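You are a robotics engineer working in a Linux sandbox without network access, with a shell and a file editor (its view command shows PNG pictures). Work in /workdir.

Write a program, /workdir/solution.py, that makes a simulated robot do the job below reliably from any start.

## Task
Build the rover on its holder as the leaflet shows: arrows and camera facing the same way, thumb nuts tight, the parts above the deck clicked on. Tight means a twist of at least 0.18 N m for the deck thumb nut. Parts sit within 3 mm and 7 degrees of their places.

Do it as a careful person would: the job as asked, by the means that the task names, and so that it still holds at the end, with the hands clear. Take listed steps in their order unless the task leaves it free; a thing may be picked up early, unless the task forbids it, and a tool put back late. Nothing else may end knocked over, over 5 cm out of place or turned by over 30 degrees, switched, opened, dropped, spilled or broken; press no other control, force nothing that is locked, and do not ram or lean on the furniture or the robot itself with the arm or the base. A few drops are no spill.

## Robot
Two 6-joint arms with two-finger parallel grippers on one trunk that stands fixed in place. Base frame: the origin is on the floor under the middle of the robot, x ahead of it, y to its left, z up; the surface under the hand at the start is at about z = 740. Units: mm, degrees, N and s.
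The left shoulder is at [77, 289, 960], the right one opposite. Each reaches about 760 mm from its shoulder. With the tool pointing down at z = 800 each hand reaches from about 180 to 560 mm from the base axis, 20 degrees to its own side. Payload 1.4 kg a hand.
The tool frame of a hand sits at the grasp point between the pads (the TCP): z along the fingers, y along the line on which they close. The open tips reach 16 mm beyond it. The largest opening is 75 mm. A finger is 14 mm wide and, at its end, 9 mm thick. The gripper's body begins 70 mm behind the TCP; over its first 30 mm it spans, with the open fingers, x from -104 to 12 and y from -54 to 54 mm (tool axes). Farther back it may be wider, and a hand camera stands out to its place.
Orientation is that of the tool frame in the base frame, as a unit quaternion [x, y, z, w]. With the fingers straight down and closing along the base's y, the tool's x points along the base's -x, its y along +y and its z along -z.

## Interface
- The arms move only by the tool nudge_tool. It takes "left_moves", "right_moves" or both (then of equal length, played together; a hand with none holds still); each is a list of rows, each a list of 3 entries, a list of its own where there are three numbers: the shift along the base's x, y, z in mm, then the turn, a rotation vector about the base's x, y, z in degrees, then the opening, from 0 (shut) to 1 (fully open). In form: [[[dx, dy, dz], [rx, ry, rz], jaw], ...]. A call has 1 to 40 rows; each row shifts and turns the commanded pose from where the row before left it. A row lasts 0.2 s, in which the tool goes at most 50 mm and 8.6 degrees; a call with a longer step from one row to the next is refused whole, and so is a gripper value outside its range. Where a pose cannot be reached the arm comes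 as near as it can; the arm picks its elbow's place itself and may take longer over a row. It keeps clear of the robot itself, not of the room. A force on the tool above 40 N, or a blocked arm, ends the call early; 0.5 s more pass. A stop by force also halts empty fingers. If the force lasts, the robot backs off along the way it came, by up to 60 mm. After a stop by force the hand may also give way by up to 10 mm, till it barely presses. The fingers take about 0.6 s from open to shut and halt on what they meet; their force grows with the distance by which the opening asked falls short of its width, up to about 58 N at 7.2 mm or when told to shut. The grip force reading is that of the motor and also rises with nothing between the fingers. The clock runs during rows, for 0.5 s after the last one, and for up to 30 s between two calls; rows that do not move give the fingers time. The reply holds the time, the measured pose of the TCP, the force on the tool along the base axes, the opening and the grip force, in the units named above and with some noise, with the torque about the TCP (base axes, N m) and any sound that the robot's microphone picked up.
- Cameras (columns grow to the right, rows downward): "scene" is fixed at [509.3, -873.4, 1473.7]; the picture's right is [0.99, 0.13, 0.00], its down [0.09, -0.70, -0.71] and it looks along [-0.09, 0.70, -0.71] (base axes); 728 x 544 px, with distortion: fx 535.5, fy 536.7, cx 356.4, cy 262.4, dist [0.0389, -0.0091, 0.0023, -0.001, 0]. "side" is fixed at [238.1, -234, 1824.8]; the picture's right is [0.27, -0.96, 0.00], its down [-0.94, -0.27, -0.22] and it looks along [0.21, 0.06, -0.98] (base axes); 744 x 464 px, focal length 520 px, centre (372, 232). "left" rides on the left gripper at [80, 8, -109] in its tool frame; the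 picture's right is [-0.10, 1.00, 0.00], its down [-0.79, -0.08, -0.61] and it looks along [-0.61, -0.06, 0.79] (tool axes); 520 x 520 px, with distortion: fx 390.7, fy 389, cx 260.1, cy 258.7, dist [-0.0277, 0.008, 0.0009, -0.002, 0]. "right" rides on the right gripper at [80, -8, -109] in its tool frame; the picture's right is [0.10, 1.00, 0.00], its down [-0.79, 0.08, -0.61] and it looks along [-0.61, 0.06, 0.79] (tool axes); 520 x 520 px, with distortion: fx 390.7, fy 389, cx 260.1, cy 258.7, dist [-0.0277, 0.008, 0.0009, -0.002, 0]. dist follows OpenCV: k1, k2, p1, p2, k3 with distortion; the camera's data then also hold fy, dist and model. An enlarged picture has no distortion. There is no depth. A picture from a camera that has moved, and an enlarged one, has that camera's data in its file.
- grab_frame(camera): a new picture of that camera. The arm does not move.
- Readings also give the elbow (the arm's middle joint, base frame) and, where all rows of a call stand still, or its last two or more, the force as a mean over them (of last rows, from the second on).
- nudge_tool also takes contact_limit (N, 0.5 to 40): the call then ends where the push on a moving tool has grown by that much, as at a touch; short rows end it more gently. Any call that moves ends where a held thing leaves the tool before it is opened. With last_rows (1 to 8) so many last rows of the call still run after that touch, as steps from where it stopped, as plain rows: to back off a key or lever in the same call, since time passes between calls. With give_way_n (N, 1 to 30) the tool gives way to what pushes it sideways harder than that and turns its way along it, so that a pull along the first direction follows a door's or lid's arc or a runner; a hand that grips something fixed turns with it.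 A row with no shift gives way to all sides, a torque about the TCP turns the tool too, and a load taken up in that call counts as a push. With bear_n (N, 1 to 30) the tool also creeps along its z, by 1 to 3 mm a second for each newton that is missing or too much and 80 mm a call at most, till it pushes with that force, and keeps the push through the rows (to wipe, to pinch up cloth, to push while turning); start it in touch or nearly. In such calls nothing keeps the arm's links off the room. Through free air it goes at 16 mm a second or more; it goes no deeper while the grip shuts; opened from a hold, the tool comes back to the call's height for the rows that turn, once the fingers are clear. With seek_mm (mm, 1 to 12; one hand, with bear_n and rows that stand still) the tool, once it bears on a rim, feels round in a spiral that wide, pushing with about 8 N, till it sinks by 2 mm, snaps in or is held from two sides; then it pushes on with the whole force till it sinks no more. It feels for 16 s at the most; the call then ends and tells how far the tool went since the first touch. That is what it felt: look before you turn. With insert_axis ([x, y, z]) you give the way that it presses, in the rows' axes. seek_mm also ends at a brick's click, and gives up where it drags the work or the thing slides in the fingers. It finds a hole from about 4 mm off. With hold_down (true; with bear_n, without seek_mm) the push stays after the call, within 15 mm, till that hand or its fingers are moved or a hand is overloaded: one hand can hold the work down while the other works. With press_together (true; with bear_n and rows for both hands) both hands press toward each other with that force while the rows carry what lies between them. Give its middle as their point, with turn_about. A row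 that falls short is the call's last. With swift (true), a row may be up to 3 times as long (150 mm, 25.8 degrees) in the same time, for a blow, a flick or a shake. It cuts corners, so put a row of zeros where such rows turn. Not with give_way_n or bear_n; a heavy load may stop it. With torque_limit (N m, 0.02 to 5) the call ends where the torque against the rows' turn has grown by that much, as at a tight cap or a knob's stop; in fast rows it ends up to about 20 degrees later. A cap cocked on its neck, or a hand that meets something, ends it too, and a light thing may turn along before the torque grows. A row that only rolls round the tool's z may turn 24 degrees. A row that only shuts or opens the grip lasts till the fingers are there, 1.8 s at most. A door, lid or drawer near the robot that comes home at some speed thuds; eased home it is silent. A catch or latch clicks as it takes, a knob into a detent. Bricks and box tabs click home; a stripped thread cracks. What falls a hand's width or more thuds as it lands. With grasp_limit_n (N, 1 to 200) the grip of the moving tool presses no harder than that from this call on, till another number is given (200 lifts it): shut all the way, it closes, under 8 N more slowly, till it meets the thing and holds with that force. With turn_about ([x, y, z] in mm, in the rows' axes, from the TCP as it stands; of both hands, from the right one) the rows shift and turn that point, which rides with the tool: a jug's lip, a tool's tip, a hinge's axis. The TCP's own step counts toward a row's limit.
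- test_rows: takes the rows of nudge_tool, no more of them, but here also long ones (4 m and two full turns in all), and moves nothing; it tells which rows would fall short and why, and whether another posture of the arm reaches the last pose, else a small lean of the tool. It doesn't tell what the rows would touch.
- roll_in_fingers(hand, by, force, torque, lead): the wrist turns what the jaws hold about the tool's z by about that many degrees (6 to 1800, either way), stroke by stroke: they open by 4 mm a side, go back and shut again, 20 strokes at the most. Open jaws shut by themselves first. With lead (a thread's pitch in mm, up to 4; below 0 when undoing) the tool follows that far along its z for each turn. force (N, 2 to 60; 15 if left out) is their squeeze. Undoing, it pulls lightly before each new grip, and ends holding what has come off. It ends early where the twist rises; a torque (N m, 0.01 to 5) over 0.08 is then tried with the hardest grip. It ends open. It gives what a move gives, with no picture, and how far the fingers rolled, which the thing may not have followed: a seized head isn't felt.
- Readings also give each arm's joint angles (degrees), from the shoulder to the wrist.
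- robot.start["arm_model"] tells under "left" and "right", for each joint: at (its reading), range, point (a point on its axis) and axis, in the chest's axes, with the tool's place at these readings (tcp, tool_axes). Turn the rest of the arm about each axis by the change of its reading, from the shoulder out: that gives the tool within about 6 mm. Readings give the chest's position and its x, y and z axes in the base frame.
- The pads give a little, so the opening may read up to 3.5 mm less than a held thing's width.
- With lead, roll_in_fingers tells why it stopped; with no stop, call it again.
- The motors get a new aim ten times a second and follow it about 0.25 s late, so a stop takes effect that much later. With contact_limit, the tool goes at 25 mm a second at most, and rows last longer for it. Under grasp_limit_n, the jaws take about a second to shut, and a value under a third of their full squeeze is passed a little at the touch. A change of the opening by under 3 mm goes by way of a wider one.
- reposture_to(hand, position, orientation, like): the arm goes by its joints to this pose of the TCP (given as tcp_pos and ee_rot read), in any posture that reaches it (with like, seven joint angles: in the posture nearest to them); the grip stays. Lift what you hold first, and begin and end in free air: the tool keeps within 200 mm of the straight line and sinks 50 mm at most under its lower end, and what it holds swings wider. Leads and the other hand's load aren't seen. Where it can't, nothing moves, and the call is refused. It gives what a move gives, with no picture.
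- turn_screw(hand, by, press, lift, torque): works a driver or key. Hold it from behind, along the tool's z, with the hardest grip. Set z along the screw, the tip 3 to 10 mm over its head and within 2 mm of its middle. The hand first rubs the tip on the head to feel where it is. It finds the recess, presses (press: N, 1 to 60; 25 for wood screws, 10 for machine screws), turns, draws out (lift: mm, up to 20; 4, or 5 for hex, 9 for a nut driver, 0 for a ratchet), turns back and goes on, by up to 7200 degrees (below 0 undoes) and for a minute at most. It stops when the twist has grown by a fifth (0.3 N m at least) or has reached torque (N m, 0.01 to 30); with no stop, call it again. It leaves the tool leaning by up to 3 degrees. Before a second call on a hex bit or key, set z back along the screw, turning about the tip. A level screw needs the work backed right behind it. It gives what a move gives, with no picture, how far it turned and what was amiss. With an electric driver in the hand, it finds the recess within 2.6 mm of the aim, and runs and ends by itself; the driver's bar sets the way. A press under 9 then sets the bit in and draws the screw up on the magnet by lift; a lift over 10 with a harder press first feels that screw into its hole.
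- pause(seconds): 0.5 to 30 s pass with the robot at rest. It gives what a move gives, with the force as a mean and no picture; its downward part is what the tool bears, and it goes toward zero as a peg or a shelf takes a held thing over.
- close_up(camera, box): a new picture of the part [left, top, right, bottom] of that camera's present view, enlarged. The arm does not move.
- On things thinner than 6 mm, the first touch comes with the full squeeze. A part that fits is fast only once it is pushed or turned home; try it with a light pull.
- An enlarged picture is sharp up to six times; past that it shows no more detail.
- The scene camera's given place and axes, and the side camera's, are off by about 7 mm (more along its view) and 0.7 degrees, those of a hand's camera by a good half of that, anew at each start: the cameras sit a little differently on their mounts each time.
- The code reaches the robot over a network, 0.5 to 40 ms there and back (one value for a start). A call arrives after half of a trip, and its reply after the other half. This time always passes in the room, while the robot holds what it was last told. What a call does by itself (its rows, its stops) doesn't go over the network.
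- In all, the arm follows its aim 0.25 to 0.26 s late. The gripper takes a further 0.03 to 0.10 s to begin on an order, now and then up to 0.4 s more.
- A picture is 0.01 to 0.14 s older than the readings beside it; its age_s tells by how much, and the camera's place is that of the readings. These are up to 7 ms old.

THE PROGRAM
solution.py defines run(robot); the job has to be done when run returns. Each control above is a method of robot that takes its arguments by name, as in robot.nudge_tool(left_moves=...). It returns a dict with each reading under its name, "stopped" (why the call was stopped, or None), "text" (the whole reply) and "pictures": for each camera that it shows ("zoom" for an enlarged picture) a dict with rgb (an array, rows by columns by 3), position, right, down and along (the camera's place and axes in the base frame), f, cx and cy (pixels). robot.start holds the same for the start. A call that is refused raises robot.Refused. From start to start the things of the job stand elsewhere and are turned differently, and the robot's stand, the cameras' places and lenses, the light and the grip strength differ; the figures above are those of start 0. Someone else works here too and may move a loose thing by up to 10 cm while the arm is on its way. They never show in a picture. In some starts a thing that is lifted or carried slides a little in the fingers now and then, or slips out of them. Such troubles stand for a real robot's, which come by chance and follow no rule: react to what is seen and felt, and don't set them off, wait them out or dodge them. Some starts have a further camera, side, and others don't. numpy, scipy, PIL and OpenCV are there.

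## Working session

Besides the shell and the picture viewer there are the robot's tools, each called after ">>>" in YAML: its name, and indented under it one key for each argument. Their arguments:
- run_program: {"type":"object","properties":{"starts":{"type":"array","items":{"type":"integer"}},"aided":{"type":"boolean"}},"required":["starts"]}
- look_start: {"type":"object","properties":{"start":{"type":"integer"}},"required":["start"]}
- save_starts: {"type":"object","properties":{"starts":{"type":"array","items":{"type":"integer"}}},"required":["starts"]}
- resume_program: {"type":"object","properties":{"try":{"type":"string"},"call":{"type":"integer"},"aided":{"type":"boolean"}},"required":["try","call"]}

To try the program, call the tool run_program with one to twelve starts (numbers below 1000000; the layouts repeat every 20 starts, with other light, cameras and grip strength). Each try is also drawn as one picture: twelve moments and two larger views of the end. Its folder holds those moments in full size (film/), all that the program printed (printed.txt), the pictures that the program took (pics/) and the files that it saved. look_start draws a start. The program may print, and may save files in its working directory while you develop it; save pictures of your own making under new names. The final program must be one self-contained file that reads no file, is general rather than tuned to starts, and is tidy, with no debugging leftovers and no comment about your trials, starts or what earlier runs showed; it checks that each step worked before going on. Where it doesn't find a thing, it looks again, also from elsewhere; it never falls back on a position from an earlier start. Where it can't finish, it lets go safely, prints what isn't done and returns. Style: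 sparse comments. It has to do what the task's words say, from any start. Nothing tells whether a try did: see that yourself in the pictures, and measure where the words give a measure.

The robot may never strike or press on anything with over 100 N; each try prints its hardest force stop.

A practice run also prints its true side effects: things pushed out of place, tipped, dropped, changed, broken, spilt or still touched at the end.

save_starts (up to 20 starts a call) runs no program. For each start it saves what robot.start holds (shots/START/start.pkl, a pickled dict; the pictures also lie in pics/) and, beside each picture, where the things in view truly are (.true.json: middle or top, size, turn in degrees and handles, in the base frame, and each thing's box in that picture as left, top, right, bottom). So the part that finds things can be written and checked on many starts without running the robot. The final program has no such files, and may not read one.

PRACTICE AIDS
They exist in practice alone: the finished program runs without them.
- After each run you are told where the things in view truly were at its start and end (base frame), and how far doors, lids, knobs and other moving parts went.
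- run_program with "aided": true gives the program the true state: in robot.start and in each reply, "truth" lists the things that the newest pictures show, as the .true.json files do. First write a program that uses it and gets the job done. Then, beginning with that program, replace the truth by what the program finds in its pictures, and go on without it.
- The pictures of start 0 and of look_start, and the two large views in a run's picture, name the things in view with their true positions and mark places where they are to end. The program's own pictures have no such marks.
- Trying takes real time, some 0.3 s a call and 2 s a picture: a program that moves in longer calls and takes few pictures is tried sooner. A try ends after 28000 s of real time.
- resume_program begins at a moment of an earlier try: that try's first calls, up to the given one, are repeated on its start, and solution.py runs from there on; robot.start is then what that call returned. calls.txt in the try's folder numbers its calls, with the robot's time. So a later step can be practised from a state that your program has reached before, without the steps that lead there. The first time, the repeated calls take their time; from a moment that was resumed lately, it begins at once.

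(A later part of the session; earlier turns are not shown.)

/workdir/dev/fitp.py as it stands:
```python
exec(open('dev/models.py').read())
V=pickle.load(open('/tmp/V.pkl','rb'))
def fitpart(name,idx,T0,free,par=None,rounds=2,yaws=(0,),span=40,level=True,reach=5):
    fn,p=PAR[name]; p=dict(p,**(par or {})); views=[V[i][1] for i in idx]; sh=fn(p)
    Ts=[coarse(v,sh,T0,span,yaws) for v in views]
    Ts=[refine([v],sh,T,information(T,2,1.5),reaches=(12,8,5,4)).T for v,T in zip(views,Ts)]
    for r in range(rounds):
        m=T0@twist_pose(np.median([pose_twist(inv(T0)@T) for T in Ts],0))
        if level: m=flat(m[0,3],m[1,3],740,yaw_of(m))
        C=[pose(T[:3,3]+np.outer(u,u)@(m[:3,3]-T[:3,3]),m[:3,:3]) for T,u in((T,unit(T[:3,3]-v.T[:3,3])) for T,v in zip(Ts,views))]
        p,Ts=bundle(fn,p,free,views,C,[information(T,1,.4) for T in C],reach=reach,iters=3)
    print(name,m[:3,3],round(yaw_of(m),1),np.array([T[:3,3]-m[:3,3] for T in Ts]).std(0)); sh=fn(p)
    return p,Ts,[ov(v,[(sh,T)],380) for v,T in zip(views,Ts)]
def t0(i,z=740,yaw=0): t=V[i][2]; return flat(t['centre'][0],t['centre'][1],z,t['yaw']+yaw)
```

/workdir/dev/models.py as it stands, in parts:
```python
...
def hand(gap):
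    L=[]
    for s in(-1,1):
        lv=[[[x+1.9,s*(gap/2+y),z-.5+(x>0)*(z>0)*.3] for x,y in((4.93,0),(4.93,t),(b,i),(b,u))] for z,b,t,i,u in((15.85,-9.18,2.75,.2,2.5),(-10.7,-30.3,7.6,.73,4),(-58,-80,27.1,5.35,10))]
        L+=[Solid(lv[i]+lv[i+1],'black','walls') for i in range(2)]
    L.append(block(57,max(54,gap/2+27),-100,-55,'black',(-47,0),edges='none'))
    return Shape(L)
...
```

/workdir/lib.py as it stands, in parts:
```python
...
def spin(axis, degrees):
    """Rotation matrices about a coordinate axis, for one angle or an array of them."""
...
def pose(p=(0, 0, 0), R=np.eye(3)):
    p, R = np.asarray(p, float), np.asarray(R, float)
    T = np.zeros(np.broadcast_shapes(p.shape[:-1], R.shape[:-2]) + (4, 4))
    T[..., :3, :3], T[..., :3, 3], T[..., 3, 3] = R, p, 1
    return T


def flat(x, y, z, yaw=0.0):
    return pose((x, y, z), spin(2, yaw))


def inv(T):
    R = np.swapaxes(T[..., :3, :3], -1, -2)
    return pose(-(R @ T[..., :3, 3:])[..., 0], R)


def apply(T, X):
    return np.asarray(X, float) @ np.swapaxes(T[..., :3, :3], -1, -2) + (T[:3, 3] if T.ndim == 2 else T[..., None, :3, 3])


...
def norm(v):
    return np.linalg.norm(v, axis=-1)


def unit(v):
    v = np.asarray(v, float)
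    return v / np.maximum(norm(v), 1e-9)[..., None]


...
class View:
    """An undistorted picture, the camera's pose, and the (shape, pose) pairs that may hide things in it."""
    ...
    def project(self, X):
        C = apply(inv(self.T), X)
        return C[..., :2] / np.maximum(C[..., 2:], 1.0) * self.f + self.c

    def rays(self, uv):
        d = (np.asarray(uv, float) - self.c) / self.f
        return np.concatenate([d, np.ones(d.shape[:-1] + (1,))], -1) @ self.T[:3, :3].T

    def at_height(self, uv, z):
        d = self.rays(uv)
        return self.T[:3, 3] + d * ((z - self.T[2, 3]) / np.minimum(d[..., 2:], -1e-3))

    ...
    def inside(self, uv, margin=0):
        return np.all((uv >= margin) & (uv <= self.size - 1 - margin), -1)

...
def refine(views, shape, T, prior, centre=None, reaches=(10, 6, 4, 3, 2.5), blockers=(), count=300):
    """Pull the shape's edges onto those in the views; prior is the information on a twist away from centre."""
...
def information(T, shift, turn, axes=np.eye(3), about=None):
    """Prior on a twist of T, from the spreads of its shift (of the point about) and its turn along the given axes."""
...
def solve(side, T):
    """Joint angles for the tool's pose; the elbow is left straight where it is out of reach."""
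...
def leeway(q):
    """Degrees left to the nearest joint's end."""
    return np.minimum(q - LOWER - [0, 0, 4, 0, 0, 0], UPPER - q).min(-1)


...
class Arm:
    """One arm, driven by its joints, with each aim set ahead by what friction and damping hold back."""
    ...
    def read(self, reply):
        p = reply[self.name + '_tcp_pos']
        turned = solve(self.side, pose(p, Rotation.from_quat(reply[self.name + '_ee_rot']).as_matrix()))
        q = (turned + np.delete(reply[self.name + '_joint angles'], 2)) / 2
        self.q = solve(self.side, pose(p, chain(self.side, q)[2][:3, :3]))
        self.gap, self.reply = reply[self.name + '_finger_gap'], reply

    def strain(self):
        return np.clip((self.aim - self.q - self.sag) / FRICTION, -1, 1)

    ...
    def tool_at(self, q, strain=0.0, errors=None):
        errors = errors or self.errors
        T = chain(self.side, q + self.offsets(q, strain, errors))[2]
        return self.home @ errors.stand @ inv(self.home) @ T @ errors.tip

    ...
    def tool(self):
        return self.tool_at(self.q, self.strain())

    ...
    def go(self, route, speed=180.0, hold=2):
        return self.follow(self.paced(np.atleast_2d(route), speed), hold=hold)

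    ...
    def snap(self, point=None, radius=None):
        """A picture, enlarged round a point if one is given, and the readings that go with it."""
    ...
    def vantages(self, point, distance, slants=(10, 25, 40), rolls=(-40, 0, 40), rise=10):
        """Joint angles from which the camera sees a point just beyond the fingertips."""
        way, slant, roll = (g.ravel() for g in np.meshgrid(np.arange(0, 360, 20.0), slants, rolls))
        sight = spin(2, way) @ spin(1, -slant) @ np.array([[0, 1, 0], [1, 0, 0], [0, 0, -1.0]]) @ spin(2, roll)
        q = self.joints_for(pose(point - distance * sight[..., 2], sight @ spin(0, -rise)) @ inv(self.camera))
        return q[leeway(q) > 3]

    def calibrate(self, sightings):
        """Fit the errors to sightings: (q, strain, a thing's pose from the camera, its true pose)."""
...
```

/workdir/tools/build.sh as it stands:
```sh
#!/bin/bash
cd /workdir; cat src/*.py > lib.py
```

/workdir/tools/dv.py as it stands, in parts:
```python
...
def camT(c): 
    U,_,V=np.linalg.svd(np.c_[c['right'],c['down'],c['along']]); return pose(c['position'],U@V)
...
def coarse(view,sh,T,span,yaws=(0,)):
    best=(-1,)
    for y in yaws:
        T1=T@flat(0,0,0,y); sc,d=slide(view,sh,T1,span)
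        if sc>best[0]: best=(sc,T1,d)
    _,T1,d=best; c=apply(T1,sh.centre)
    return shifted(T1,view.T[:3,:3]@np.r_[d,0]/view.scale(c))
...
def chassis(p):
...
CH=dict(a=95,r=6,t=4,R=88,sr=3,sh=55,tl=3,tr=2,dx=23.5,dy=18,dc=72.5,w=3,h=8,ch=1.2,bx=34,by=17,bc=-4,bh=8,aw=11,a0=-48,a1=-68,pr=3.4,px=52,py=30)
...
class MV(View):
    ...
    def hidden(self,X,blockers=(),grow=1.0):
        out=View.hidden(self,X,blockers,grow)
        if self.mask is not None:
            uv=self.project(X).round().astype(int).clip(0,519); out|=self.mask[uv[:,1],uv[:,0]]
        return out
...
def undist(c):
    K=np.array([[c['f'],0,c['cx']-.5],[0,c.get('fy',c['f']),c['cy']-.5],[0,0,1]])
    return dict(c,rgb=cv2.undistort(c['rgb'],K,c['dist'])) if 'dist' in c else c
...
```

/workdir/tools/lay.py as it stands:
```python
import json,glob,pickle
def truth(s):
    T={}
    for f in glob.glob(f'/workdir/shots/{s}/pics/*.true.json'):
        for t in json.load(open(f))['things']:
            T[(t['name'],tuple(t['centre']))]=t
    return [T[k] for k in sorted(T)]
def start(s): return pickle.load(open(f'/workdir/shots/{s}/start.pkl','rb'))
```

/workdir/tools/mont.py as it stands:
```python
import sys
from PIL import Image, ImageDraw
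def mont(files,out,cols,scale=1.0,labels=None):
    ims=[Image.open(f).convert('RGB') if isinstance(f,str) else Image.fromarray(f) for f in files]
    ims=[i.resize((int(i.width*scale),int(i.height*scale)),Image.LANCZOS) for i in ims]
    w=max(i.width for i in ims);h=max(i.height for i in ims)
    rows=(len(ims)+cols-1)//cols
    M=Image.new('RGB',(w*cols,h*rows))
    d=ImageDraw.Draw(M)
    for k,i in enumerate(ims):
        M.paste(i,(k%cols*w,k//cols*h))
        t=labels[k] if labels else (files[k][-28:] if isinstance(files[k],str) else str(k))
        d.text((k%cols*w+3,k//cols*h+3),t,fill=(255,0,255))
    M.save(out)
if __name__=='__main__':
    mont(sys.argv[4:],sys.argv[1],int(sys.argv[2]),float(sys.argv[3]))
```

View /workdir/v/a.png

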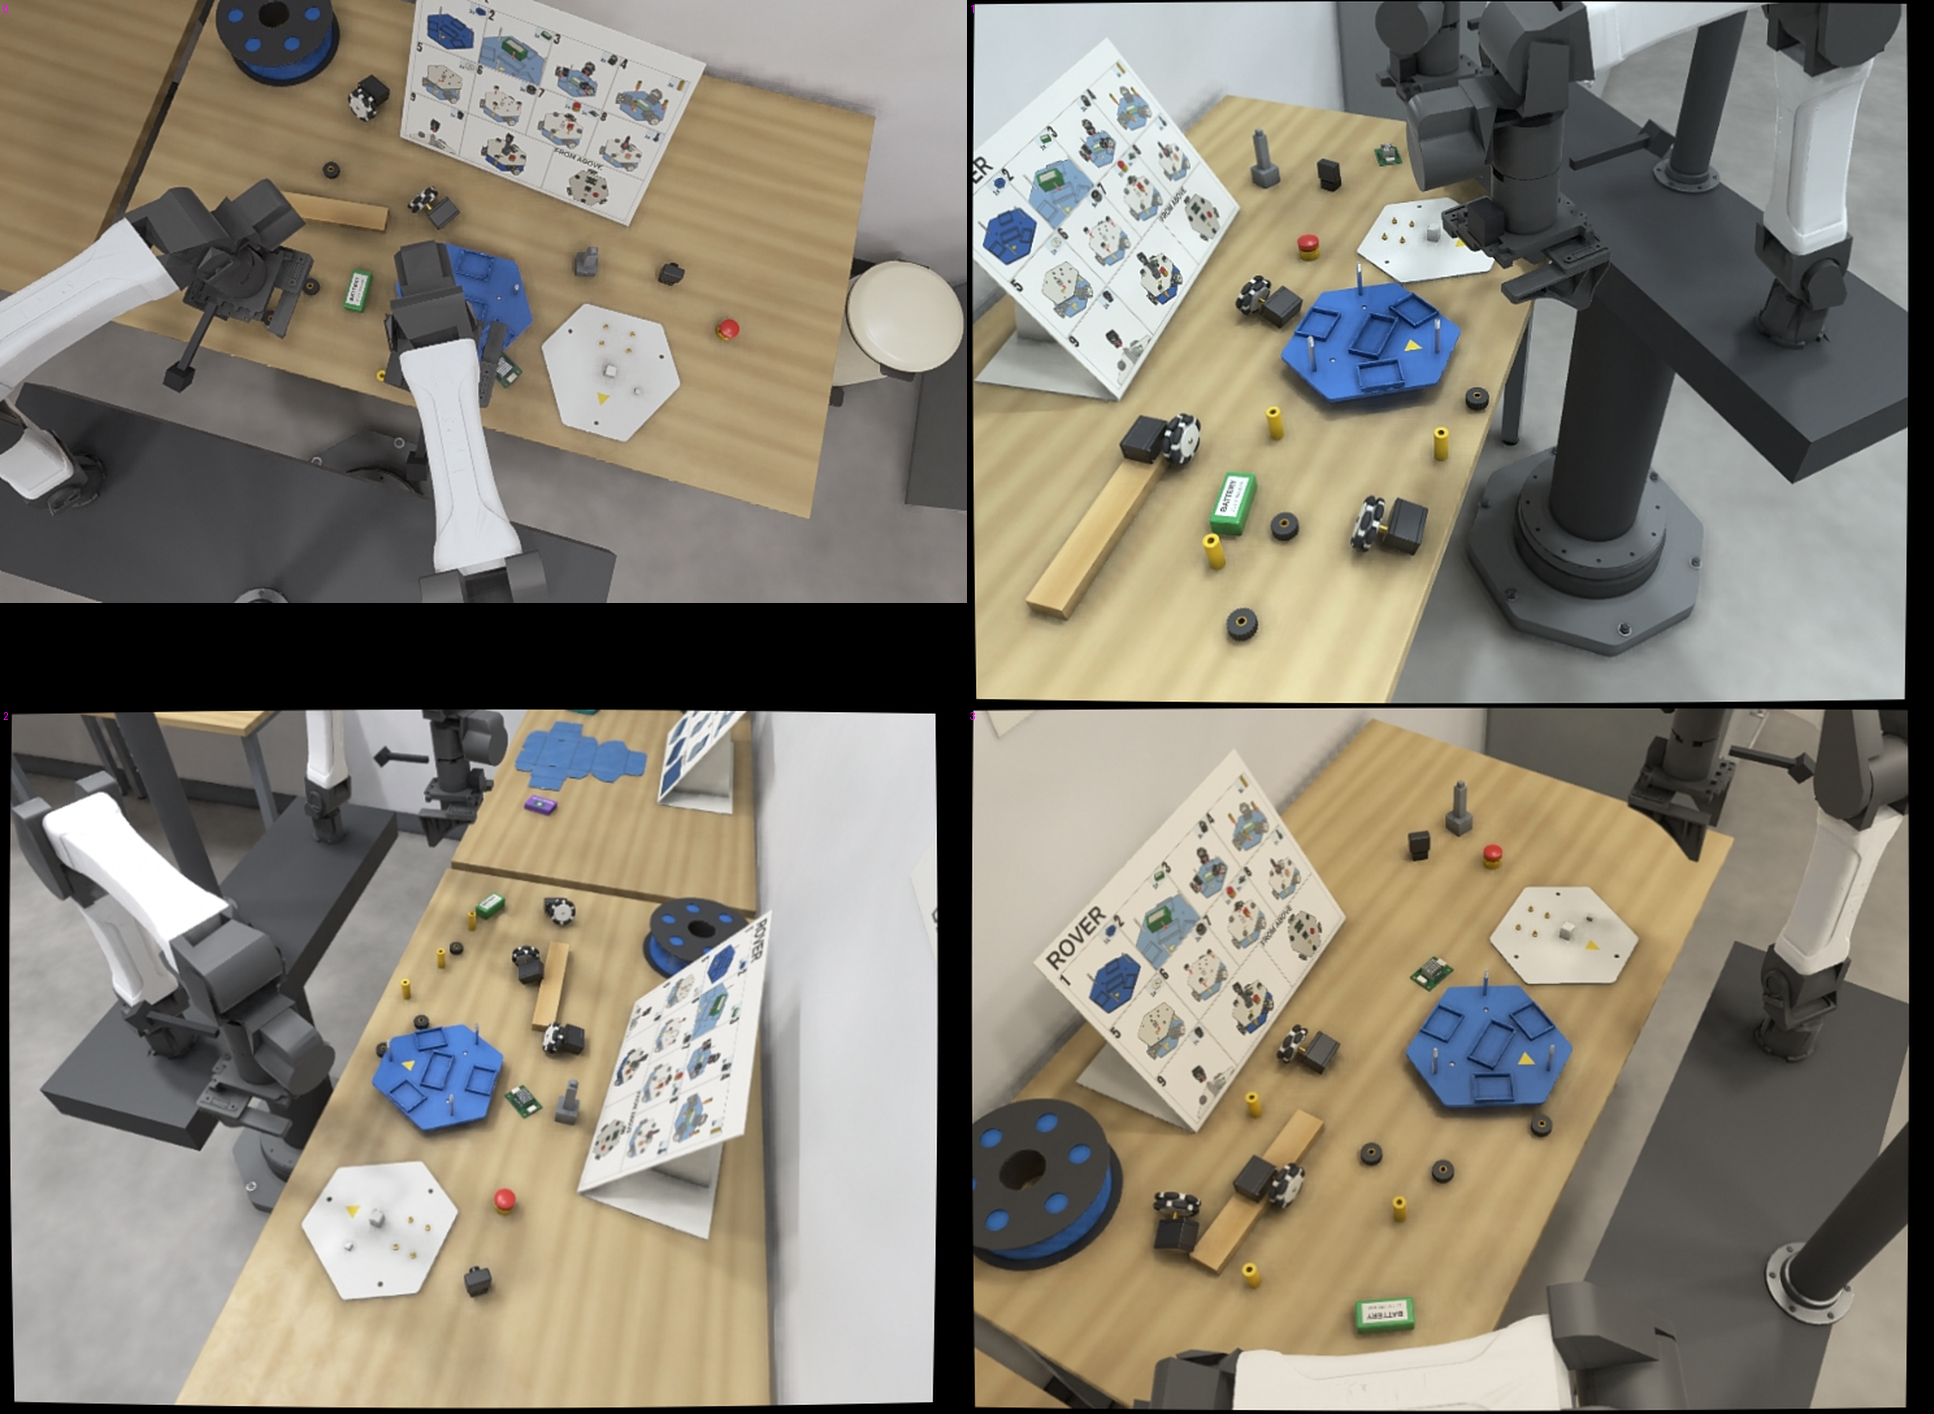

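```bash
cd /workdir; cat > /tmp/a.py <<'E'
from dv import *
from lay import *
def vw(s,c): p=undist(start(s)['pictures'][c]); return View(p,camT(p))
def tri(obs):
    A=0;b=0
    for v,uv in obs:
        d=unit(v.rays(uv)); M=np.eye(3)-np.outer(d,d); A=A+M; b=b+M@v.T[:3,3]
    return np.linalg.solve(A,b)
a,b=vw(0,'side'),vw(0,'scene')
def und(uv):
    p=start(0)['pictures']['scene']; K=np.array([[p['f'],0,p['cx']],[0,p['fy'],p['cy']],[0,0,1]]); return cv2.undistortPoints(np.array([[uv]],float),K,np.array(p['dist']),P=K)[0,0]
print('leaf BR',tri([(a,np.array([629,226])/1.3),(b,und((498,373)))]),'TR',tri([(a,np.array([705,65])/1.3),(b,und((664,280)))]),'BL',a.at_height(np.array([401,137])/1.3,740))
c=tri([(a,np.array([616,551])/1.3),(b,und((160,345)))]); print('chest',c,b.at_height(und((2,320)),c[2]),b.at_height(und((160,361)),c[2]-40))
v=vw(14,'scene'); f=lambda u,w:np.array([u-967,w-707])/1.3
print('14 leaf',v.at_height(f(1196,1131),740),v.at_height(f(1346,916),740),[v.at_height(f(*p),1010) for p in((1034,962),(1235,750))])
print('spool',[v.at_height(f(*p),808) for p in((1022,1168),(1110,1168),(1022,1098))],'post',[v.at_height(f(*p),c[2]) for p in((1810,1284),(1852,1284))])
print('table',[a.at_height(np.array(p)/1.3,740) for p in((810,518),(875,117),(100,235))])
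v=vw(4,'scene'); f=lambda u,w:np.array([u-967,w])/1.3
print('4 leaf',v.at_height(f(1116,400),740),v.at_height(f(1239,209),740),'table',[v.at_height(f(*p),740) for p in((1228,96),(1392,695),(1533,320))])
E
./py /tmp/a.py
```

```text
leaf BR [ 668.62 -367.73  743.34] TR [ 818.85 -384.02  998.03] BL [716.28  49.68 740.  ]
chest [ 164.9  -445.21  836.29] [ -82.34 -427.9   836.29] [ 157.82 -445.34  796.29]
14 leaf [687.15 106.17 740.  ] [ 710.7  -312.16  740.  ] [array([ 824.51,  119.15, 1010.  ]), array([ 843.95, -288.5 , 1010.  ])]
spool [array([801.65, 268.2 , 808.  ]), array([710.14, 220.21, 808.  ]), array([869.32, 193.89, 808.  ])] post [array([-47.16,  -5.03, 836.29]), array([-86.27, -25.54, 836.29])]
table [array([ 282.46, -742.48,  740.  ]), array([ 978.96, -737.73,  740.  ]), array([407.7 , 483.16, 740.  ])]
4 leaf [759.2 -36.2 740. ] [ 510.33 -363.17  740.  ] table [array([ 419.08, -738.32,  740.  ]), array([610.43, 431.53, 740.  ]), array([238.52,  60.27, 740.  ])]
```

```bash
cd /workdir
cat > /tmp/a.py <<'E'
exec(open('dev/fitp.py').read())
p,Ts,im=fitpart('mast camera',[56,46,47],t0(56,740,0),'bx by bh x y yc z0 lr ly lz'.split(),dict(y=7,yc=2,bh=15),rounds=3,span=30,reach=8)
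mont(im,'v/a.png',5)
E
./py /tmp/a.py
cat > solution.py <<'E'
import sys,pickle,os; sys.path[:0]=['/workdir','/workdir/tools']
from dv import *
from lay import truth
exec(open('/workdir/dev/models.py').read())
def spread(Q,n,q0):
    W=np.array([1,1,1,1.5,1.5,.7]); out=[Q[np.argmin(norm((Q-q0)*W))]]
    while len(out)<n: out.append(Q[np.argmax(np.min([norm((Q-o)*W) for o in out],0))])
    R=[out.pop(0)]
    while out: R.append(out.pop(int(np.argmin([norm((o-R[-1])*W) for o in out]))))
    return R
def stance(side,turn,r,z,tilt):
    return solve(side,pose([60,-300*side,0])@flat(0,0,0,side*turn)@pose((r,0,z),spin(1,180-tilt)))
def run(robot):
    s=int(os.getcwd().split('start')[-1]); tr=truth(s%20); pics=[]
    arms={h:Arm(robot,h) for h in('left','right')}
    park=np.array([-30,5,100,75,90,-30.])
    for h,a in arms.items(): a.go(park)
    def shot(a,tag,*k,**kw):
        p=a.snap(*k); pics.append(dict(p,arm=a.name,tag=tag,q=a.q.copy(),aim=a.aim.copy(),sag=a.sag.copy(),gap=a.gap,mount=a.mount,**kw)); return pics[-1]
    def safe(a,Q,z):
        T=a.tool_at(Q); low=apply(T,[[0,46,16],[0,-46,16],[80,0,-95],[-104,54,-60],[-104,-54,-60]])
        return Q[(low[...,2].min(1)>z)&(low[...,0].max(1)<560+low[...,2].min(1)-850)]
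    ch={3:(400,-230,-90),4:(438,14,-135),8:(450,-230,-90),14:(400,-180,-90),15:(400,-180,-90),18:(400,-180,-90)}.get(s%20,(450,-130,-90))
    T0=flat(ch[0],ch[1],768,ch[2])@flat(0,4,0); sh=chassis(CH)
    for h,a in arms.items():
        c=T0[:3,3]; S=[]
        v=View(shot(a,'fing'),np.eye(4)); hd=hand(a.gap); T1=coarse(v,hd,inv(a.mount),20)
        f=refine([v],hd,T1,information(T1,4,.25,about=a.mount[:3,3]),inv(a.mount)); a.camera=inv(f.T); out=[round(f.found,2)]
        Q=safe(a,np.vstack([a.vantages(c,d,(10,25,38),rise=5) for d in(260,320)]),880)
        for q in spread(Q,6,a.q):
            a.go(q,hold=4); p=shot(a,'chassis',c,135); v=View(p,a.tool@a.camera,[(hd,a.tool)])
            T=coarse(v,sh,T0,90,(-6,-3,0,3,6)); f=refine([v],sh,T,information(T,10,3),reaches=(14,10,8,6,4,3,2.5)); out.append(round(f.found,2))
            if f.found>.65: S.append((a.q.copy(),a.strain(),inv(v.T)@f.T,T0)); r=a.calibrate(S)
        print(h,np.array(out)); done=set()
        lo=-40 if h=='right' else -10
        for turn,r,z,tilt in[(t,270,1015,0) for t in np.linspace(lo+5,45,3)]+[(t,440,1000,18) for t in np.linspace(50,lo,4 if h=='right' else 3)]:
            a.go(stance(a.side,turn,r,z,tilt),hold=3); p=shot(a,'survey',errors=a.errors.values,camera=a.camera); v=View(p,a.tool@a.camera,[(hd,a.tool)]); p['T']=v.T; p['tool']=a.tool
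            for i,t in enumerate(tr):
                c=np.array([t['centre']]); 
                if i in done or 'rover' in t['name'] or not v.inside(v.project(c),35)[0] or v.hidden(c,grow=6)[0] or (c[0,1]>-100)!=(h=='left'): continue
                done.add(i); p=shot(a,'zoom',c[0],max(t['size'])*.5+25,truth=t); p['T']=a.tool@a.camera; p['tool']=a.tool
        a.go(stance(a.side,-30,300,1000,0)); a.go(park)
    pickle.dump(pics,open('log.pkl','wb'))
E
tools/build.sh; cat > /tmp/b.py <<'E'
from solution import *
for a in((0,270,1015,0),(0,440,1000,18)): q=stance(1,*a); print(q,leeway(q))
E
./py /tmp/b.py
```

```text
bx=12.67(0.12) by=12.68(0.07) bh=16.29(0.24) x=16.83(0.13) y=7.54(0.05) yc=2.25(0.11) z0=16.81(0.16) lr=7.02(0.07) ly=13.38(0.10) lz=31.56(0.15) res [2.21 0.55 0.96]
bx=12.55(0.12) by=12.64(0.07) bh=16.75(0.29) x=16.97(0.12) y=7.64(0.05) yc=2.26(0.11) z0=16.88(0.16) lr=7.03(0.07) ly=13.51(0.11) lz=31.59(0.13) res [2.53 0.51 0.75]
bx=12.55(0.10) by=12.68(0.07) bh=16.79(0.16) x=16.89(0.13) y=7.93(0.05) yc=2.40(0.10) z0=16.87(0.15) lr=7.09(0.07) ly=13.49(0.11) lz=31.56(0.15) res [2.56 0.51 0.6 ]
mast camera [ 726.35 -426.2   740.  ] -169.1 [1.39 1.93 0.8 ]
[ 0.    9.64 86.15 84.21 90.   -0.  ] 3.790421121257026
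[ 0.   32.69 57.33 71.98 90.   -0.  ] 16.02288996261919
```

View /workdir/v/a.png

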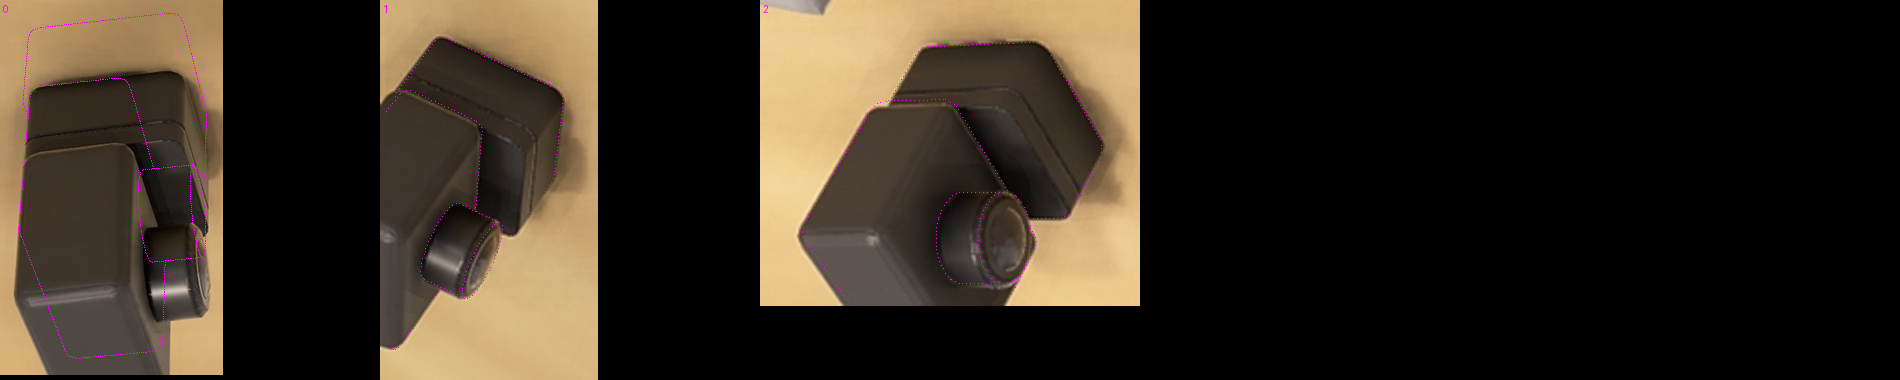

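>>> run_program:
  starts: [0,1,2,3,4,5,6,7,8,9]

```text
start 0: the program ran to its end; ended at 107 s after 72 calls; force stops 0; side effects: none; picture: runs/015_start0/film.png
truly, at the start (base frame, mm): wheel drive middle [602.0, -36.0, 762.0], turned 57.0 degrees; wheel drive middle [769.0, 126.0, 762.0], turned 153.0 degrees; wheel drive middle [491.0, 265.0, 762.0], turned -90.0 degrees; battery pack middle [438.0, 43.0, 752.0], turned 3.0 degrees; deck spacer middle [351.0, 230.0, 760.0], turned -176.0 degrees; deck spacer middle [403.0, 236.0, 760.0], turned -6.0 degrees; deck spacer middle [315.0, -41.0, 760.0], turned -93.0 degrees; rover deck middle [420.0, -382.0, 754.0], turned -90.0 degrees; deck thumb nut middle [424.0, 120.0, 747.0], turned -153.0 degrees; deck thumb nut middle [628.0, 153.0, 747.0], turned -157.0 degrees; deck thumb nut middle [356.0, 163.0, 747.0], turned 174.0 degrees; driver board middle [381.0, -216.0, 749.0], turned -120.0 degrees; camera mast middle [581.0, -304.0, 787.0], turned 101.0 degrees; mast camera middle [601.0, -439.0, 763.0], turned 86.0 degrees; stop button middle [536.0, -547.0, 755.0], turned -112.0 degrees; rover chassis middle [450.0, -130.0, 793.0], turned -90.0 degrees
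truly, at the end (base frame, mm): wheel drive middle [602.0, -36.0, 762.0], turned 57.0 degrees; wheel drive middle [769.0, 126.0, 762.0], turned 153.0 degrees; wheel drive middle [491.0, 265.0, 762.0], turned -90.0 degrees; battery pack middle [438.0, 43.0, 752.0], turned 3.0 degrees; deck spacer middle [351.0, 230.0, 760.0], turned -176.0 degrees; deck spacer middle [403.0, 236.0, 760.0], turned -6.0 degrees; deck spacer middle [315.0, -41.0, 760.0], turned -93.0 degrees; rover deck middle [420.0, -382.0, 754.0], turned -90.0 degrees; deck thumb nut middle [424.0, 120.0, 747.0], turned -153.0 degrees; deck thumb nut middle [628.0, 153.0, 747.0], turned -157.0 degrees; deck thumb nut middle [356.0, 163.0, 747.0], turned 174.0 degrees; driver board middle [381.0, -216.0, 749.0], turned -120.0 degrees; camera mast middle [581.0, -304.0, 787.0], turned 101.0 degrees; mast camera middle [601.0, -439.0, 763.0], turned 86.0 degrees; stop button middle [536.0, -547.0, 755.0], turned -112.0 degrees; rover chassis middle [450.0, -130.0, 793.0], turned -90.0 degrees
left [0.98 0.71 0.68 0.75 0.74 0.78 0.87]
right [0.98 0.76 0.71 0.85 0.74 0.73 0.79]

start 1: the program ran to its end; ended at 105 s after 72 calls; force stops 0; side effects: none; picture: runs/015_start1/film.png
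truly, at the start (base frame, mm): wheel drive middle [471.0, 313.0, 762.0], turned 142.0 degrees; wheel drive middle [505.0, 175.0, 762.0], turned -18.0 degrees; wheel drive middle [625.0, 325.0, 762.0], turned 27.0 degrees; battery pack middle [402.0, 150.0, 752.0], turned -96.0 degrees; deck spacer middle [381.0, 301.0, 760.0], turned 57.0 degrees; deck spacer middle [321.0, -143.0, 760.0], turned 103.0 degrees; deck spacer middle [456.0, 93.0, 760.0], turned -100.0 degrees; rover deck middle [425.0, -425.0, 754.0], turned -84.0 degrees; deck thumb nut middle [512.0, 20.0, 747.0], turned -69.0 degrees; deck thumb nut middle [339.0, 24.0, 747.0], turned -2.0 degrees; deck thumb nut middle [697.0, -167.0, 747.0], turned -17.0 degrees; driver board middle [614.0, -277.0, 749.0], turned 63.0 degrees; camera mast middle [605.0, -375.0, 787.0], turned -7.0 degrees; mast camera middle [726.0, -422.0, 763.0], turned -168.0 degrees; stop button middle [532.0, -590.0, 755.0], turned 27.0 degrees; rover chassis middle [450.0, -130.0, 793.0], turned -90.0 degrees
truly, at the end (base frame, mm): wheel drive middle [471.0, 313.0, 762.0], turned 142.0 degrees; wheel drive middle [505.0, 175.0, 762.0], turned -18.0 degrees; wheel drive middle [625.0, 325.0, 762.0], turned 27.0 degrees; battery pack middle [402.0, 150.0, 752.0], turned -96.0 degrees; deck spacer middle [381.0, 301.0, 760.0], turned 57.0 degrees; deck spacer middle [321.0, -143.0, 760.0], turned 103.0 degrees; deck spacer middle [456.0, 93.0, 760.0], turned -100.0 degrees; rover deck middle [425.0, -425.0, 754.0], turned -84.0 degrees; deck thumb nut middle [512.0, 20.0, 747.0], turned -69.0 degrees; deck thumb nut middle [339.0, 24.0, 747.0], turned -2.0 degrees; deck thumb nut middle [697.0, -167.0, 747.0], turned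 -17.0 degrees; driver board middle [614.0, -277.0, 749.0], turned 63.0 degrees; camera mast middle [605.0, -375.0, 787.0], turned -7.0 degrees; mast camera middle [726.0, -422.0, 763.0], turned -168.0 degrees; stop button middle [532.0, -590.0, 755.0], turned 27.0 degrees; rover chassis middle [450.0, -130.0, 793.0], turned -90.0 degrees
left [0.97 0.79 0.76 0.8  0.76 0.87 0.8 ]
right [1.   0.77 0.75 0.87 0.72 0.74 0.79]

start 2: the program ran to its end; ended at 107 s after 72 calls; force stops 0; side effects: none; picture: runs/015_start2/film.png
truly, at the start (base frame, mm): wheel drive middle [512.0, 142.0, 762.0], turned 122.0 degrees; wheel drive middle [671.0, 217.0, 762.0], turned 17.0 degrees; wheel drive middle [528.0, 253.0, 762.0], turned 96.0 degrees; battery pack middle [415.0, 70.0, 752.0], turned -79.0 degrees; deck spacer middle [413.0, 224.0, 760.0], turned 170.0 degrees; deck spacer middle [515.0, 325.0, 760.0], turned 53.0 degrees; deck spacer middle [429.0, 315.0, 760.0], turned -57.0 degrees; rover deck middle [433.0, -439.0, 754.0], turned -21.0 degrees; deck thumb nut middle [360.0, -21.0, 747.0], turned -150.0 degrees; deck thumb nut middle [349.0, 43.0, 747.0], turned 104.0 degrees; deck thumb nut middle [510.0, 18.0, 747.0], turned 11.0 degrees; driver board middle [600.0, -33.0, 749.0], turned -153.0 degrees; camera mast middle [727.0, -415.0, 787.0], turned -103.0 degrees; mast camera middle [658.0, -315.0, 763.0], turned 120.0 degrees; stop button middle [648.0, -427.0, 755.0], turned -54.0 degrees; rover chassis middle [450.0, -130.0, 793.0], turned -90.0 degrees
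truly, at the end (base frame, mm): wheel drive middle [512.0, 142.0, 762.0], turned 122.0 degrees; wheel drive middle [671.0, 217.0, 762.0], turned 17.0 degrees; wheel drive middle [528.0, 253.0, 762.0], turned 96.0 degrees; battery pack middle [415.0, 70.0, 752.0], turned -79.0 degrees; deck spacer middle [413.0, 224.0, 760.0], turned 170.0 degrees; deck spacer middle [515.0, 325.0, 760.0], turned 53.0 degrees; deck spacer middle [429.0, 315.0, 760.0], turned -57.0 degrees; rover deck middle [433.0, -439.0, 754.0], turned -21.0 degrees; deck thumb nut middle [360.0, -21.0, 747.0], turned -150.0 degrees; deck thumb nut middle [349.0, 43.0, 747.0], turned 104.0 degrees; deck thumb nut middle [510.0, 18.0, 747.0], turned 11.0 degrees; driver board middle [600.0, -33.0, 749.0], turned -153.0 degrees; camera mast middle [727.0, -415.0, 787.0], turned -103.0 degrees; mast camera middle [658.0, -315.0, 763.0], turned 120.0 degrees; stop button middle [648.0, -427.0, 755.0], turned -54.0 degrees; rover chassis middle [450.0, -130.0, 793.0], turned -90.0 degrees
left [0.96 0.66 0.61 0.7  0.67 0.66 0.77]
right [0.98 0.74 0.78 0.82 0.73 0.71 0.79]

start 3: the program ran to its end; ended at 108 s after 72 calls; force stops 0; side effects: none; picture: runs/015_start3/film.png
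truly, at the start (base frame, mm): wheel drive middle [545.0, 186.0, 766.0], turned 142.0 degrees; wheel drive middle [478.0, 14.0, 762.0], turned -6.0 degrees; wheel drive middle [589.0, -274.0, 762.0], turned 166.0 degrees; battery pack middle [311.0, -84.0, 752.0], turned -180.0 degrees; deck spacer middle [275.0, -10.0, 760.0], turned 62.0 degrees; deck spacer middle [690.0, 64.0, 760.0], turned 51.0 degrees; deck spacer middle [356.0, 36.0, 760.0], turned 67.0 degrees; rover deck middle [386.0, -483.0, 754.0], turned -87.0 degrees; deck thumb nut middle [346.0, 127.0, 747.0], turned -115.0 degrees; deck thumb nut middle [277.0, 151.0, 747.0], turned 131.0 degrees; deck thumb nut middle [522.0, 266.0, 747.0], turned 4.0 degrees; driver board middle [567.0, -363.0, 749.0], turned -127.0 degrees; camera mast middle [541.0, -556.0, 787.0], turned 178.0 degrees; mast camera middle [486.0, -717.0, 763.0], turned 138.0 degrees; stop button middle [735.0, -569.0, 755.0], turned -7.0 degrees; servo driver box middle [394.0, 690.0, 748.0], turned -15.0 degrees
truly, at the end (base frame, mm): wheel drive middle [545.0, 186.0, 766.0], turned 142.0 degrees; wheel drive middle [478.0, 14.0, 762.0], turned -6.0 degrees; wheel drive middle [589.0, -274.0, 762.0], turned 166.0 degrees; battery pack middle [311.0, -84.0, 752.0], turned -180.0 degrees; deck spacer middle [275.0, -10.0, 760.0], turned 62.0 degrees; deck spacer middle [690.0, 64.0, 760.0], turned 51.0 degrees; deck spacer middle [356.0, 36.0, 760.0], turned 67.0 degrees; rover deck middle [386.0, -483.0, 754.0], turned -87.0 degrees; deck thumb nut middle [346.0, 127.0, 747.0], turned -115.0 degrees; deck thumb nut middle [277.0, 151.0, 747.0], turned 131.0 degrees; deck thumb nut middle [522.0, 266.0, 747.0], turned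 4.0 degrees; driver board middle [567.0, -363.0, 749.0], turned -127.0 degrees; camera mast middle [541.0, -556.0, 787.0], turned 178.0 degrees; mast camera middle [486.0, -717.0, 763.0], turned 138.0 degrees; stop button middle [735.0, -569.0, 755.0], turned -7.0 degrees; rover chassis middle [400.0, -230.0, 793.0], turned -90.0 degrees
left [0.99 0.73 0.69 0.74 0.75 0.76 0.79]
right [0.98 0.7  0.78 0.74 0.82 0.84 0.73]

start 4: the program ran to its end; ended at 116 s after 71 calls; force stops 0; side effects: none; picture: runs/015_start4/film.png
truly, at the start (base frame, mm): wheel drive middle [538.0, 275.0, 762.0], turned -37.0 degrees; wheel drive middle [532.0, -119.0, 762.0], turned -58.0 degrees; wheel drive middle [714.0, 57.0, 772.0], turned 137.0 degrees; battery pack middle [668.0, 164.0, 752.0], turned -123.0 degrees; deck spacer middle [704.0, 219.0, 760.0], turned 9.0 degrees; deck spacer middle [594.0, 85.0, 760.0], turned -161.0 degrees; deck spacer middle [440.0, 199.0, 760.0], turned 72.0 degrees; rover deck middle [258.0, -172.0, 754.0], turned -135.0 degrees; deck thumb nut middle [630.0, 215.0, 747.0], turned -68.0 degrees; deck thumb nut middle [365.0, 147.0, 747.0], turned 98.0 degrees; deck thumb nut middle [702.0, 300.0, 747.0], turned 41.0 degrees; driver board middle [215.0, -429.0, 749.0], turned -104.0 degrees; camera mast middle [426.0, -447.0, 787.0], turned -69.0 degrees; mast camera middle [337.0, -385.0, 763.0], turned -55.0 degrees; stop button middle [436.0, -225.0, 755.0], turned -57.0 degrees; rover chassis middle [438.0, 14.0, 793.0], turned -135.0 degrees
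truly, at the end (base frame, mm): wheel drive middle [538.0, 275.0, 762.0], turned -37.0 degrees; wheel drive middle [532.0, -119.0, 762.0], turned -58.0 degrees; wheel drive middle [714.0, 57.0, 772.0], turned 137.0 degrees; battery pack middle [668.0, 164.0, 752.0], turned -123.0 degrees; deck spacer middle [704.0, 219.0, 760.0], turned 9.0 degrees; deck spacer middle [594.0, 85.0, 760.0], turned -161.0 degrees; deck spacer middle [440.0, 199.0, 760.0], turned 72.0 degrees; rover deck middle [258.0, -172.0, 754.0], turned -135.0 degrees; deck thumb nut middle [630.0, 215.0, 747.0], turned -68.0 degrees; deck thumb nut middle [365.0, 147.0, 747.0], turned 98.0 degrees; deck thumb nut middle [702.0, 300.0, 747.0], turned 41.0 degrees; driver board middle [215.0, -429.0, 749.0], turned -104.0 degrees; camera mast middle [426.0, -447.0, 787.0], turned -69.0 degrees; mast camera middle [337.0, -385.0, 763.0], turned -55.0 degrees; stop button middle [436.0, -225.0, 755.0], turned -57.0 degrees
left [0.94 0.72 0.7  0.84 0.71 0.75 0.77]
right [1.   0.72 0.76 0.86 0.75 0.72 0.81]

start 5: the program ran to its end; ended at 103 s after 71 calls; force stops 0; side effects: none; picture: runs/015_start5/film.png
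truly, at the start (base frame, mm): wheel drive middle [509.0, 196.0, 762.0], turned -112.0 degrees; wheel drive middle [664.0, 162.0, 771.0], turned 36.0 degrees; wheel drive middle [656.0, -51.0, 762.0], turned -17.0 degrees; battery pack middle [562.0, 338.0, 752.0], turned 17.0 degrees; deck spacer middle [432.0, 220.0, 760.0], turned -177.0 degrees; deck spacer middle [325.0, -131.0, 760.0], turned 73.0 degrees; deck spacer middle [533.0, 98.0, 760.0], turned -173.0 degrees; rover deck middle [389.0, -399.0, 754.0], turned 13.0 degrees; deck thumb nut middle [329.0, 109.0, 747.0], turned 103.0 degrees; deck thumb nut middle [380.0, 158.0, 747.0], turned -91.0 degrees; deck thumb nut middle [423.0, 362.0, 747.0], turned 104.0 degrees; driver board middle [601.0, -251.0, 749.0], turned 72.0 degrees; camera mast middle [613.0, -410.0, 787.0], turned 1.0 degrees; mast camera middle [565.0, -443.0, 763.0], turned 85.0 degrees; stop button middle [516.0, -557.0, 755.0], turned 165.0 degrees; rover chassis middle [450.0, -130.0, 793.0], turned -90.0 degrees
truly, at the end (base frame, mm): wheel drive middle [509.0, 196.0, 762.0], turned -112.0 degrees; wheel drive middle [664.0, 162.0, 771.0], turned 36.0 degrees; wheel drive middle [656.0, -51.0, 762.0], turned -17.0 degrees; battery pack middle [562.0, 338.0, 752.0], turned 17.0 degrees; deck spacer middle [432.0, 220.0, 760.0], turned -177.0 degrees; deck spacer middle [325.0, -131.0, 760.0], turned 73.0 degrees; deck spacer middle [533.0, 98.0, 760.0], turned -173.0 degrees; rover deck middle [389.0, -399.0, 754.0], turned 13.0 degrees; deck thumb nut middle [329.0, 109.0, 747.0], turned 103.0 degrees; deck thumb nut middle [380.0, 158.0, 747.0], turned -91.0 degrees; deck thumb nut middle [423.0, 362.0, 747.0],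 turned 104.0 degrees; driver board middle [601.0, -251.0, 749.0], turned 72.0 degrees; camera mast middle [613.0, -410.0, 787.0], turned 1.0 degrees; mast camera middle [565.0, -443.0, 763.0], turned 85.0 degrees; stop button middle [516.0, -557.0, 755.0], turned 165.0 degrees; rover chassis middle [450.0, -130.0, 793.0], turned -90.0 degrees
left [0.96 0.77 0.69 0.77 0.71 0.78 0.86]
right [0.99 0.75 0.7  0.82 0.74 0.72 0.8 ]

start 6: the program ran to its end; ended at 107 s after 73 calls; force stops 0; side effects: none; picture: runs/015_start6/film.png
truly, at the start (base frame, mm): wheel drive middle [569.0, 314.0, 762.0], turned -75.0 degrees; wheel drive middle [540.0, 115.0, 765.0], turned 104.0 degrees; wheel drive middle [643.0, -48.0, 762.0], turned -171.0 degrees; battery pack middle [422.0, 293.0, 752.0], turned 64.0 degrees; deck spacer middle [371.0, 96.0, 760.0], turned -118.0 degrees; deck spacer middle [399.0, 223.0, 760.0], turned -133.0 degrees; deck spacer middle [332.0, -4.0, 760.0], turned 5.0 degrees; rover deck middle [442.0, -445.0, 754.0], turned -99.0 degrees; deck thumb nut middle [339.0, -146.0, 747.0], turned -81.0 degrees; deck thumb nut middle [387.0, 145.0, 747.0], turned 136.0 degrees; deck thumb nut middle [383.0, -66.0, 747.0], turned 126.0 degrees; driver board middle [599.0, -180.0, 749.0], turned -41.0 degrees; camera mast middle [672.0, -187.0, 787.0], turned 90.0 degrees; mast camera middle [603.0, -492.0, 763.0], turned -147.0 degrees; stop button middle [612.0, -369.0, 755.0], turned 171.0 degrees; wheel rest middle [595.0, 93.0, 750.0], turned -87.0 degrees
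truly, at the end (base frame, mm): wheel drive middle [569.0, 314.0, 762.0], turned -75.0 degrees; wheel drive middle [540.0, 115.0, 765.0], turned 104.0 degrees; wheel drive middle [643.0, -48.0, 762.0], turned -171.0 degrees; battery pack middle [422.0, 293.0, 752.0], turned 64.0 degrees; deck spacer middle [371.0, 96.0, 760.0], turned -118.0 degrees; deck spacer middle [399.0, 223.0, 760.0], turned -133.0 degrees; deck spacer middle [332.0, -4.0, 760.0], turned 5.0 degrees; rover deck middle [442.0, -445.0, 754.0], turned -99.0 degrees; deck thumb nut middle [339.0, -146.0, 747.0], turned -81.0 degrees; deck thumb nut middle [387.0, 145.0, 747.0], turned 136.0 degrees; deck thumb nut middle [383.0, -66.0, 747.0], turned 126.0 degrees; driver board middle [599.0, -180.0, 749.0], turned -41.0 degrees; camera mast middle [672.0, -187.0, 787.0], turned 90.0 degrees; mast camera middle [603.0, -492.0, 763.0], turned -147.0 degrees; stop button middle [612.0, -369.0, 755.0], turned 171.0 degrees; rover chassis middle [450.0, -180.0, 793.0], turned -90.0 degrees
left [0.96 0.36 0.65 0.78 0.74 0.85 0.76]
right [0.99 0.87 0.82 0.74 0.74 0.82 0.86]

start 7: the program ran to its end; ended at 106 s after 71 calls; force stops 0; side effects: none; picture: runs/015_start7/film.png
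truly, at the start (base frame, mm): wheel drive middle [638.0, 328.0, 762.0], turned -131.0 degrees; wheel drive middle [504.0, 151.0, 762.0], turned 146.0 degrees; wheel drive middle [759.0, 128.0, 762.0], turned -91.0 degrees; battery pack middle [452.0, 40.0, 752.0], turned -24.0 degrees; deck spacer middle [419.0, 320.0, 760.0], turned -102.0 degrees; deck spacer middle [354.0, 275.0, 760.0], turned -46.0 degrees; deck spacer middle [408.0, 150.0, 760.0], turned 97.0 degrees; rover deck middle [406.0, -397.0, 754.0], turned -88.0 degrees; deck thumb nut middle [533.0, 21.0, 747.0], turned -48.0 degrees; deck thumb nut middle [353.0, 179.0, 747.0], turned -105.0 degrees; deck thumb nut middle [527.0, 278.0, 747.0], turned 174.0 degrees; driver board middle [580.0, -331.0, 749.0], turned -83.0 degrees; camera mast middle [485.0, -591.0, 787.0], turned -149.0 degrees; mast camera middle [649.0, -63.0, 763.0], turned -116.0 degrees; stop button middle [641.0, -479.0, 755.0], turned -33.0 degrees; rover chassis middle [450.0, -130.0, 793.0], turned -90.0 degrees
truly, at the end (base frame, mm): wheel drive middle [638.0, 328.0, 762.0], turned -131.0 degrees; wheel drive middle [504.0, 151.0, 762.0], turned 146.0 degrees; wheel drive middle [759.0, 128.0, 762.0], turned -91.0 degrees; battery pack middle [452.0, 40.0, 752.0], turned -24.0 degrees; deck spacer middle [419.0, 320.0, 760.0], turned -102.0 degrees; deck spacer middle [354.0, 275.0, 760.0], turned -46.0 degrees; deck spacer middle [408.0, 150.0, 760.0], turned 97.0 degrees; rover deck middle [406.0, -397.0, 754.0], turned -88.0 degrees; deck thumb nut middle [533.0, 21.0, 747.0], turned -48.0 degrees; deck thumb nut middle [353.0, 179.0, 747.0], turned -105.0 degrees; deck thumb nut middle [527.0, 278.0, 747.0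], turned 174.0 degrees; driver board middle [580.0, -331.0, 749.0], turned -83.0 degrees; camera mast middle [485.0, -591.0, 787.0], turned -149.0 degrees; mast camera middle [649.0, -63.0, 763.0], turned -116.0 degrees; stop button middle [641.0, -479.0, 755.0], turned -33.0 degrees; rover chassis middle [450.0, -130.0, 793.0], turned -90.0 degrees
left [0.99 0.76 0.75 0.77 0.73 0.76 0.86]
right [1.   0.79 0.75 0.87 0.78 0.73 0.82]

start 8: the program ran to its end; ended at 97 s after 71 calls; force stops 0; side effects: none; picture: runs/015_start8/film.png
truly, at the start (base frame, mm): wheel drive middle [408.0, 254.0, 762.0], turned -89.0 degrees; wheel drive middle [509.0, 117.0, 762.0], turned 145.0 degrees; wheel drive middle [698.0, 14.0, 762.0], turned -23.0 degrees; battery pack middle [489.0, -49.0, 752.0], turned -174.0 degrees; deck spacer middle [417.0, 187.0, 760.0], turned -63.0 degrees; deck spacer middle [331.0, 14.0, 760.0], turned -61.0 degrees; deck spacer middle [320.0, -256.0, 760.0], turned 31.0 degrees; rover deck middle [405.0, -577.0, 754.0], turned -179.0 degrees; deck thumb nut middle [584.0, 255.0, 747.0], turned -71.0 degrees; deck thumb nut middle [380.0, 23.0, 747.0], turned 61.0 degrees; deck thumb nut middle [347.0, 92.0, 747.0], turned 107.0 degrees; driver board middle [522.0, -425.0, 749.0], turned 79.0 degrees; camera mast middle [594.0, -128.0, 787.0], turned -173.0 degrees; mast camera middle [578.0, -687.0, 763.0], turned -137.0 degrees; stop button middle [433.0, -425.0, 755.0], turned -80.0 degrees; rover chassis middle [450.0, -230.0, 793.0], turned -90.0 degrees
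truly, at the end (base frame, mm): wheel drive middle [408.0, 254.0, 762.0], turned -89.0 degrees; wheel drive middle [509.0, 117.0, 762.0], turned 145.0 degrees; wheel drive middle [698.0, 14.0, 762.0], turned -23.0 degrees; battery pack middle [489.0, -49.0, 752.0], turned -174.0 degrees; deck spacer middle [417.0, 187.0, 760.0], turned -63.0 degrees; deck spacer middle [331.0, 14.0, 760.0], turned -61.0 degrees; deck spacer middle [320.0, -256.0, 760.0], turned 31.0 degrees; rover deck middle [405.0, -577.0, 754.0], turned -179.0 degrees; deck thumb nut middle [584.0, 255.0, 747.0], turned -71.0 degrees; deck thumb nut middle [380.0, 23.0, 747.0], turned 61.0 degrees; deck thumb nut middle [347.0, 92.0, 747.0], turned 107.0 degrees; driver board middle [522.0, -425.0, 749.0], turned 79.0 degrees; camera mast middle [594.0, -128.0, 787.0], turned -173.0 degrees; mast camera middle [578.0, -687.0, 763.0], turned -137.0 degrees; stop button middle [433.0, -425.0, 755.0], turned -80.0 degrees; rover chassis middle [450.0, -230.0, 793.0], turned -90.0 degrees
left [1.   0.75 0.78 0.76 0.77 0.78 0.78]
right [0.98 0.77 0.86 0.75 0.75 0.81 0.86]

start 9: the program ran to its end; ended at 110 s after 72 calls; force stops 0; side effects: none; picture: runs/015_start9/film.png
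truly, at the start (base frame, mm): wheel drive middle [438.0, 381.0, 762.0], turned 151.0 degrees; wheel drive middle [539.0, 375.0, 762.0], turned 63.0 degrees; wheel drive middle [647.0, 140.0, 772.0], turned 3.0 degrees; battery pack middle [422.0, 175.0, 752.0], turned -109.0 degrees; deck spacer middle [420.0, 51.0, 760.0], turned 30.0 degrees; deck spacer middle [562.0, 181.0, 760.0], turned -33.0 degrees; deck spacer middle [382.0, 97.0, 760.0], turned 64.0 degrees; rover deck middle [441.0, -372.0, 754.0], turned 2.0 degrees; deck thumb nut middle [434.0, -5.0, 747.0], turned 69.0 degrees; deck thumb nut middle [339.0, 245.0, 747.0], turned -159.0 degrees; deck thumb nut middle [509.0, 91.0, 747.0], turned -59.0 degrees; driver board middle [548.0, -3.0, 749.0], turned 179.0 degrees; camera mast middle [644.0, -429.0, 787.0], turned -178.0 degrees; mast camera middle [617.0, -264.0, 763.0], turned -6.0 degrees; stop button middle [640.0, -543.0, 755.0], turned -25.0 degrees; rover chassis middle [450.0, -130.0, 793.0], turned -90.0 degrees
truly, at the end (base frame, mm): wheel drive middle [438.0, 381.0, 762.0], turned 151.0 degrees; wheel drive middle [539.0, 375.0, 762.0], turned 63.0 degrees; wheel drive middle [647.0, 140.0, 772.0], turned 3.0 degrees; battery pack middle [422.0, 175.0, 752.0], turned -109.0 degrees; deck spacer middle [420.0, 51.0, 760.0], turned 30.0 degrees; deck spacer middle [562.0, 181.0, 760.0], turned -33.0 degrees; deck spacer middle [382.0, 97.0, 760.0], turned 64.0 degrees; rover deck middle [441.0, -372.0, 754.0], turned 2.0 degrees; deck thumb nut middle [434.0, -5.0, 747.0], turned 69.0 degrees; deck thumb nut middle [339.0, 245.0, 747.0], turned -159.0 degrees; deck thumb nut middle [509.0, 91.0, 747.0], turned -59.0 degrees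; driver board middle [548.0, -3.0, 749.0], turned 179.0 degrees; camera mast middle [644.0, -429.0, 787.0], turned -178.0 degrees; mast camera middle [617.0, -264.0, 763.0], turned -6.0 degrees; stop button middle [640.0, -543.0, 755.0], turned -25.0 degrees; rover chassis middle [450.0, -130.0, 793.0], turned -90.0 degrees
left [1.   0.75 0.72 0.78 0.7  0.75 0.84]
right [0.98 0.76 0.83 0.82 0.82 0.83 0.82]
```

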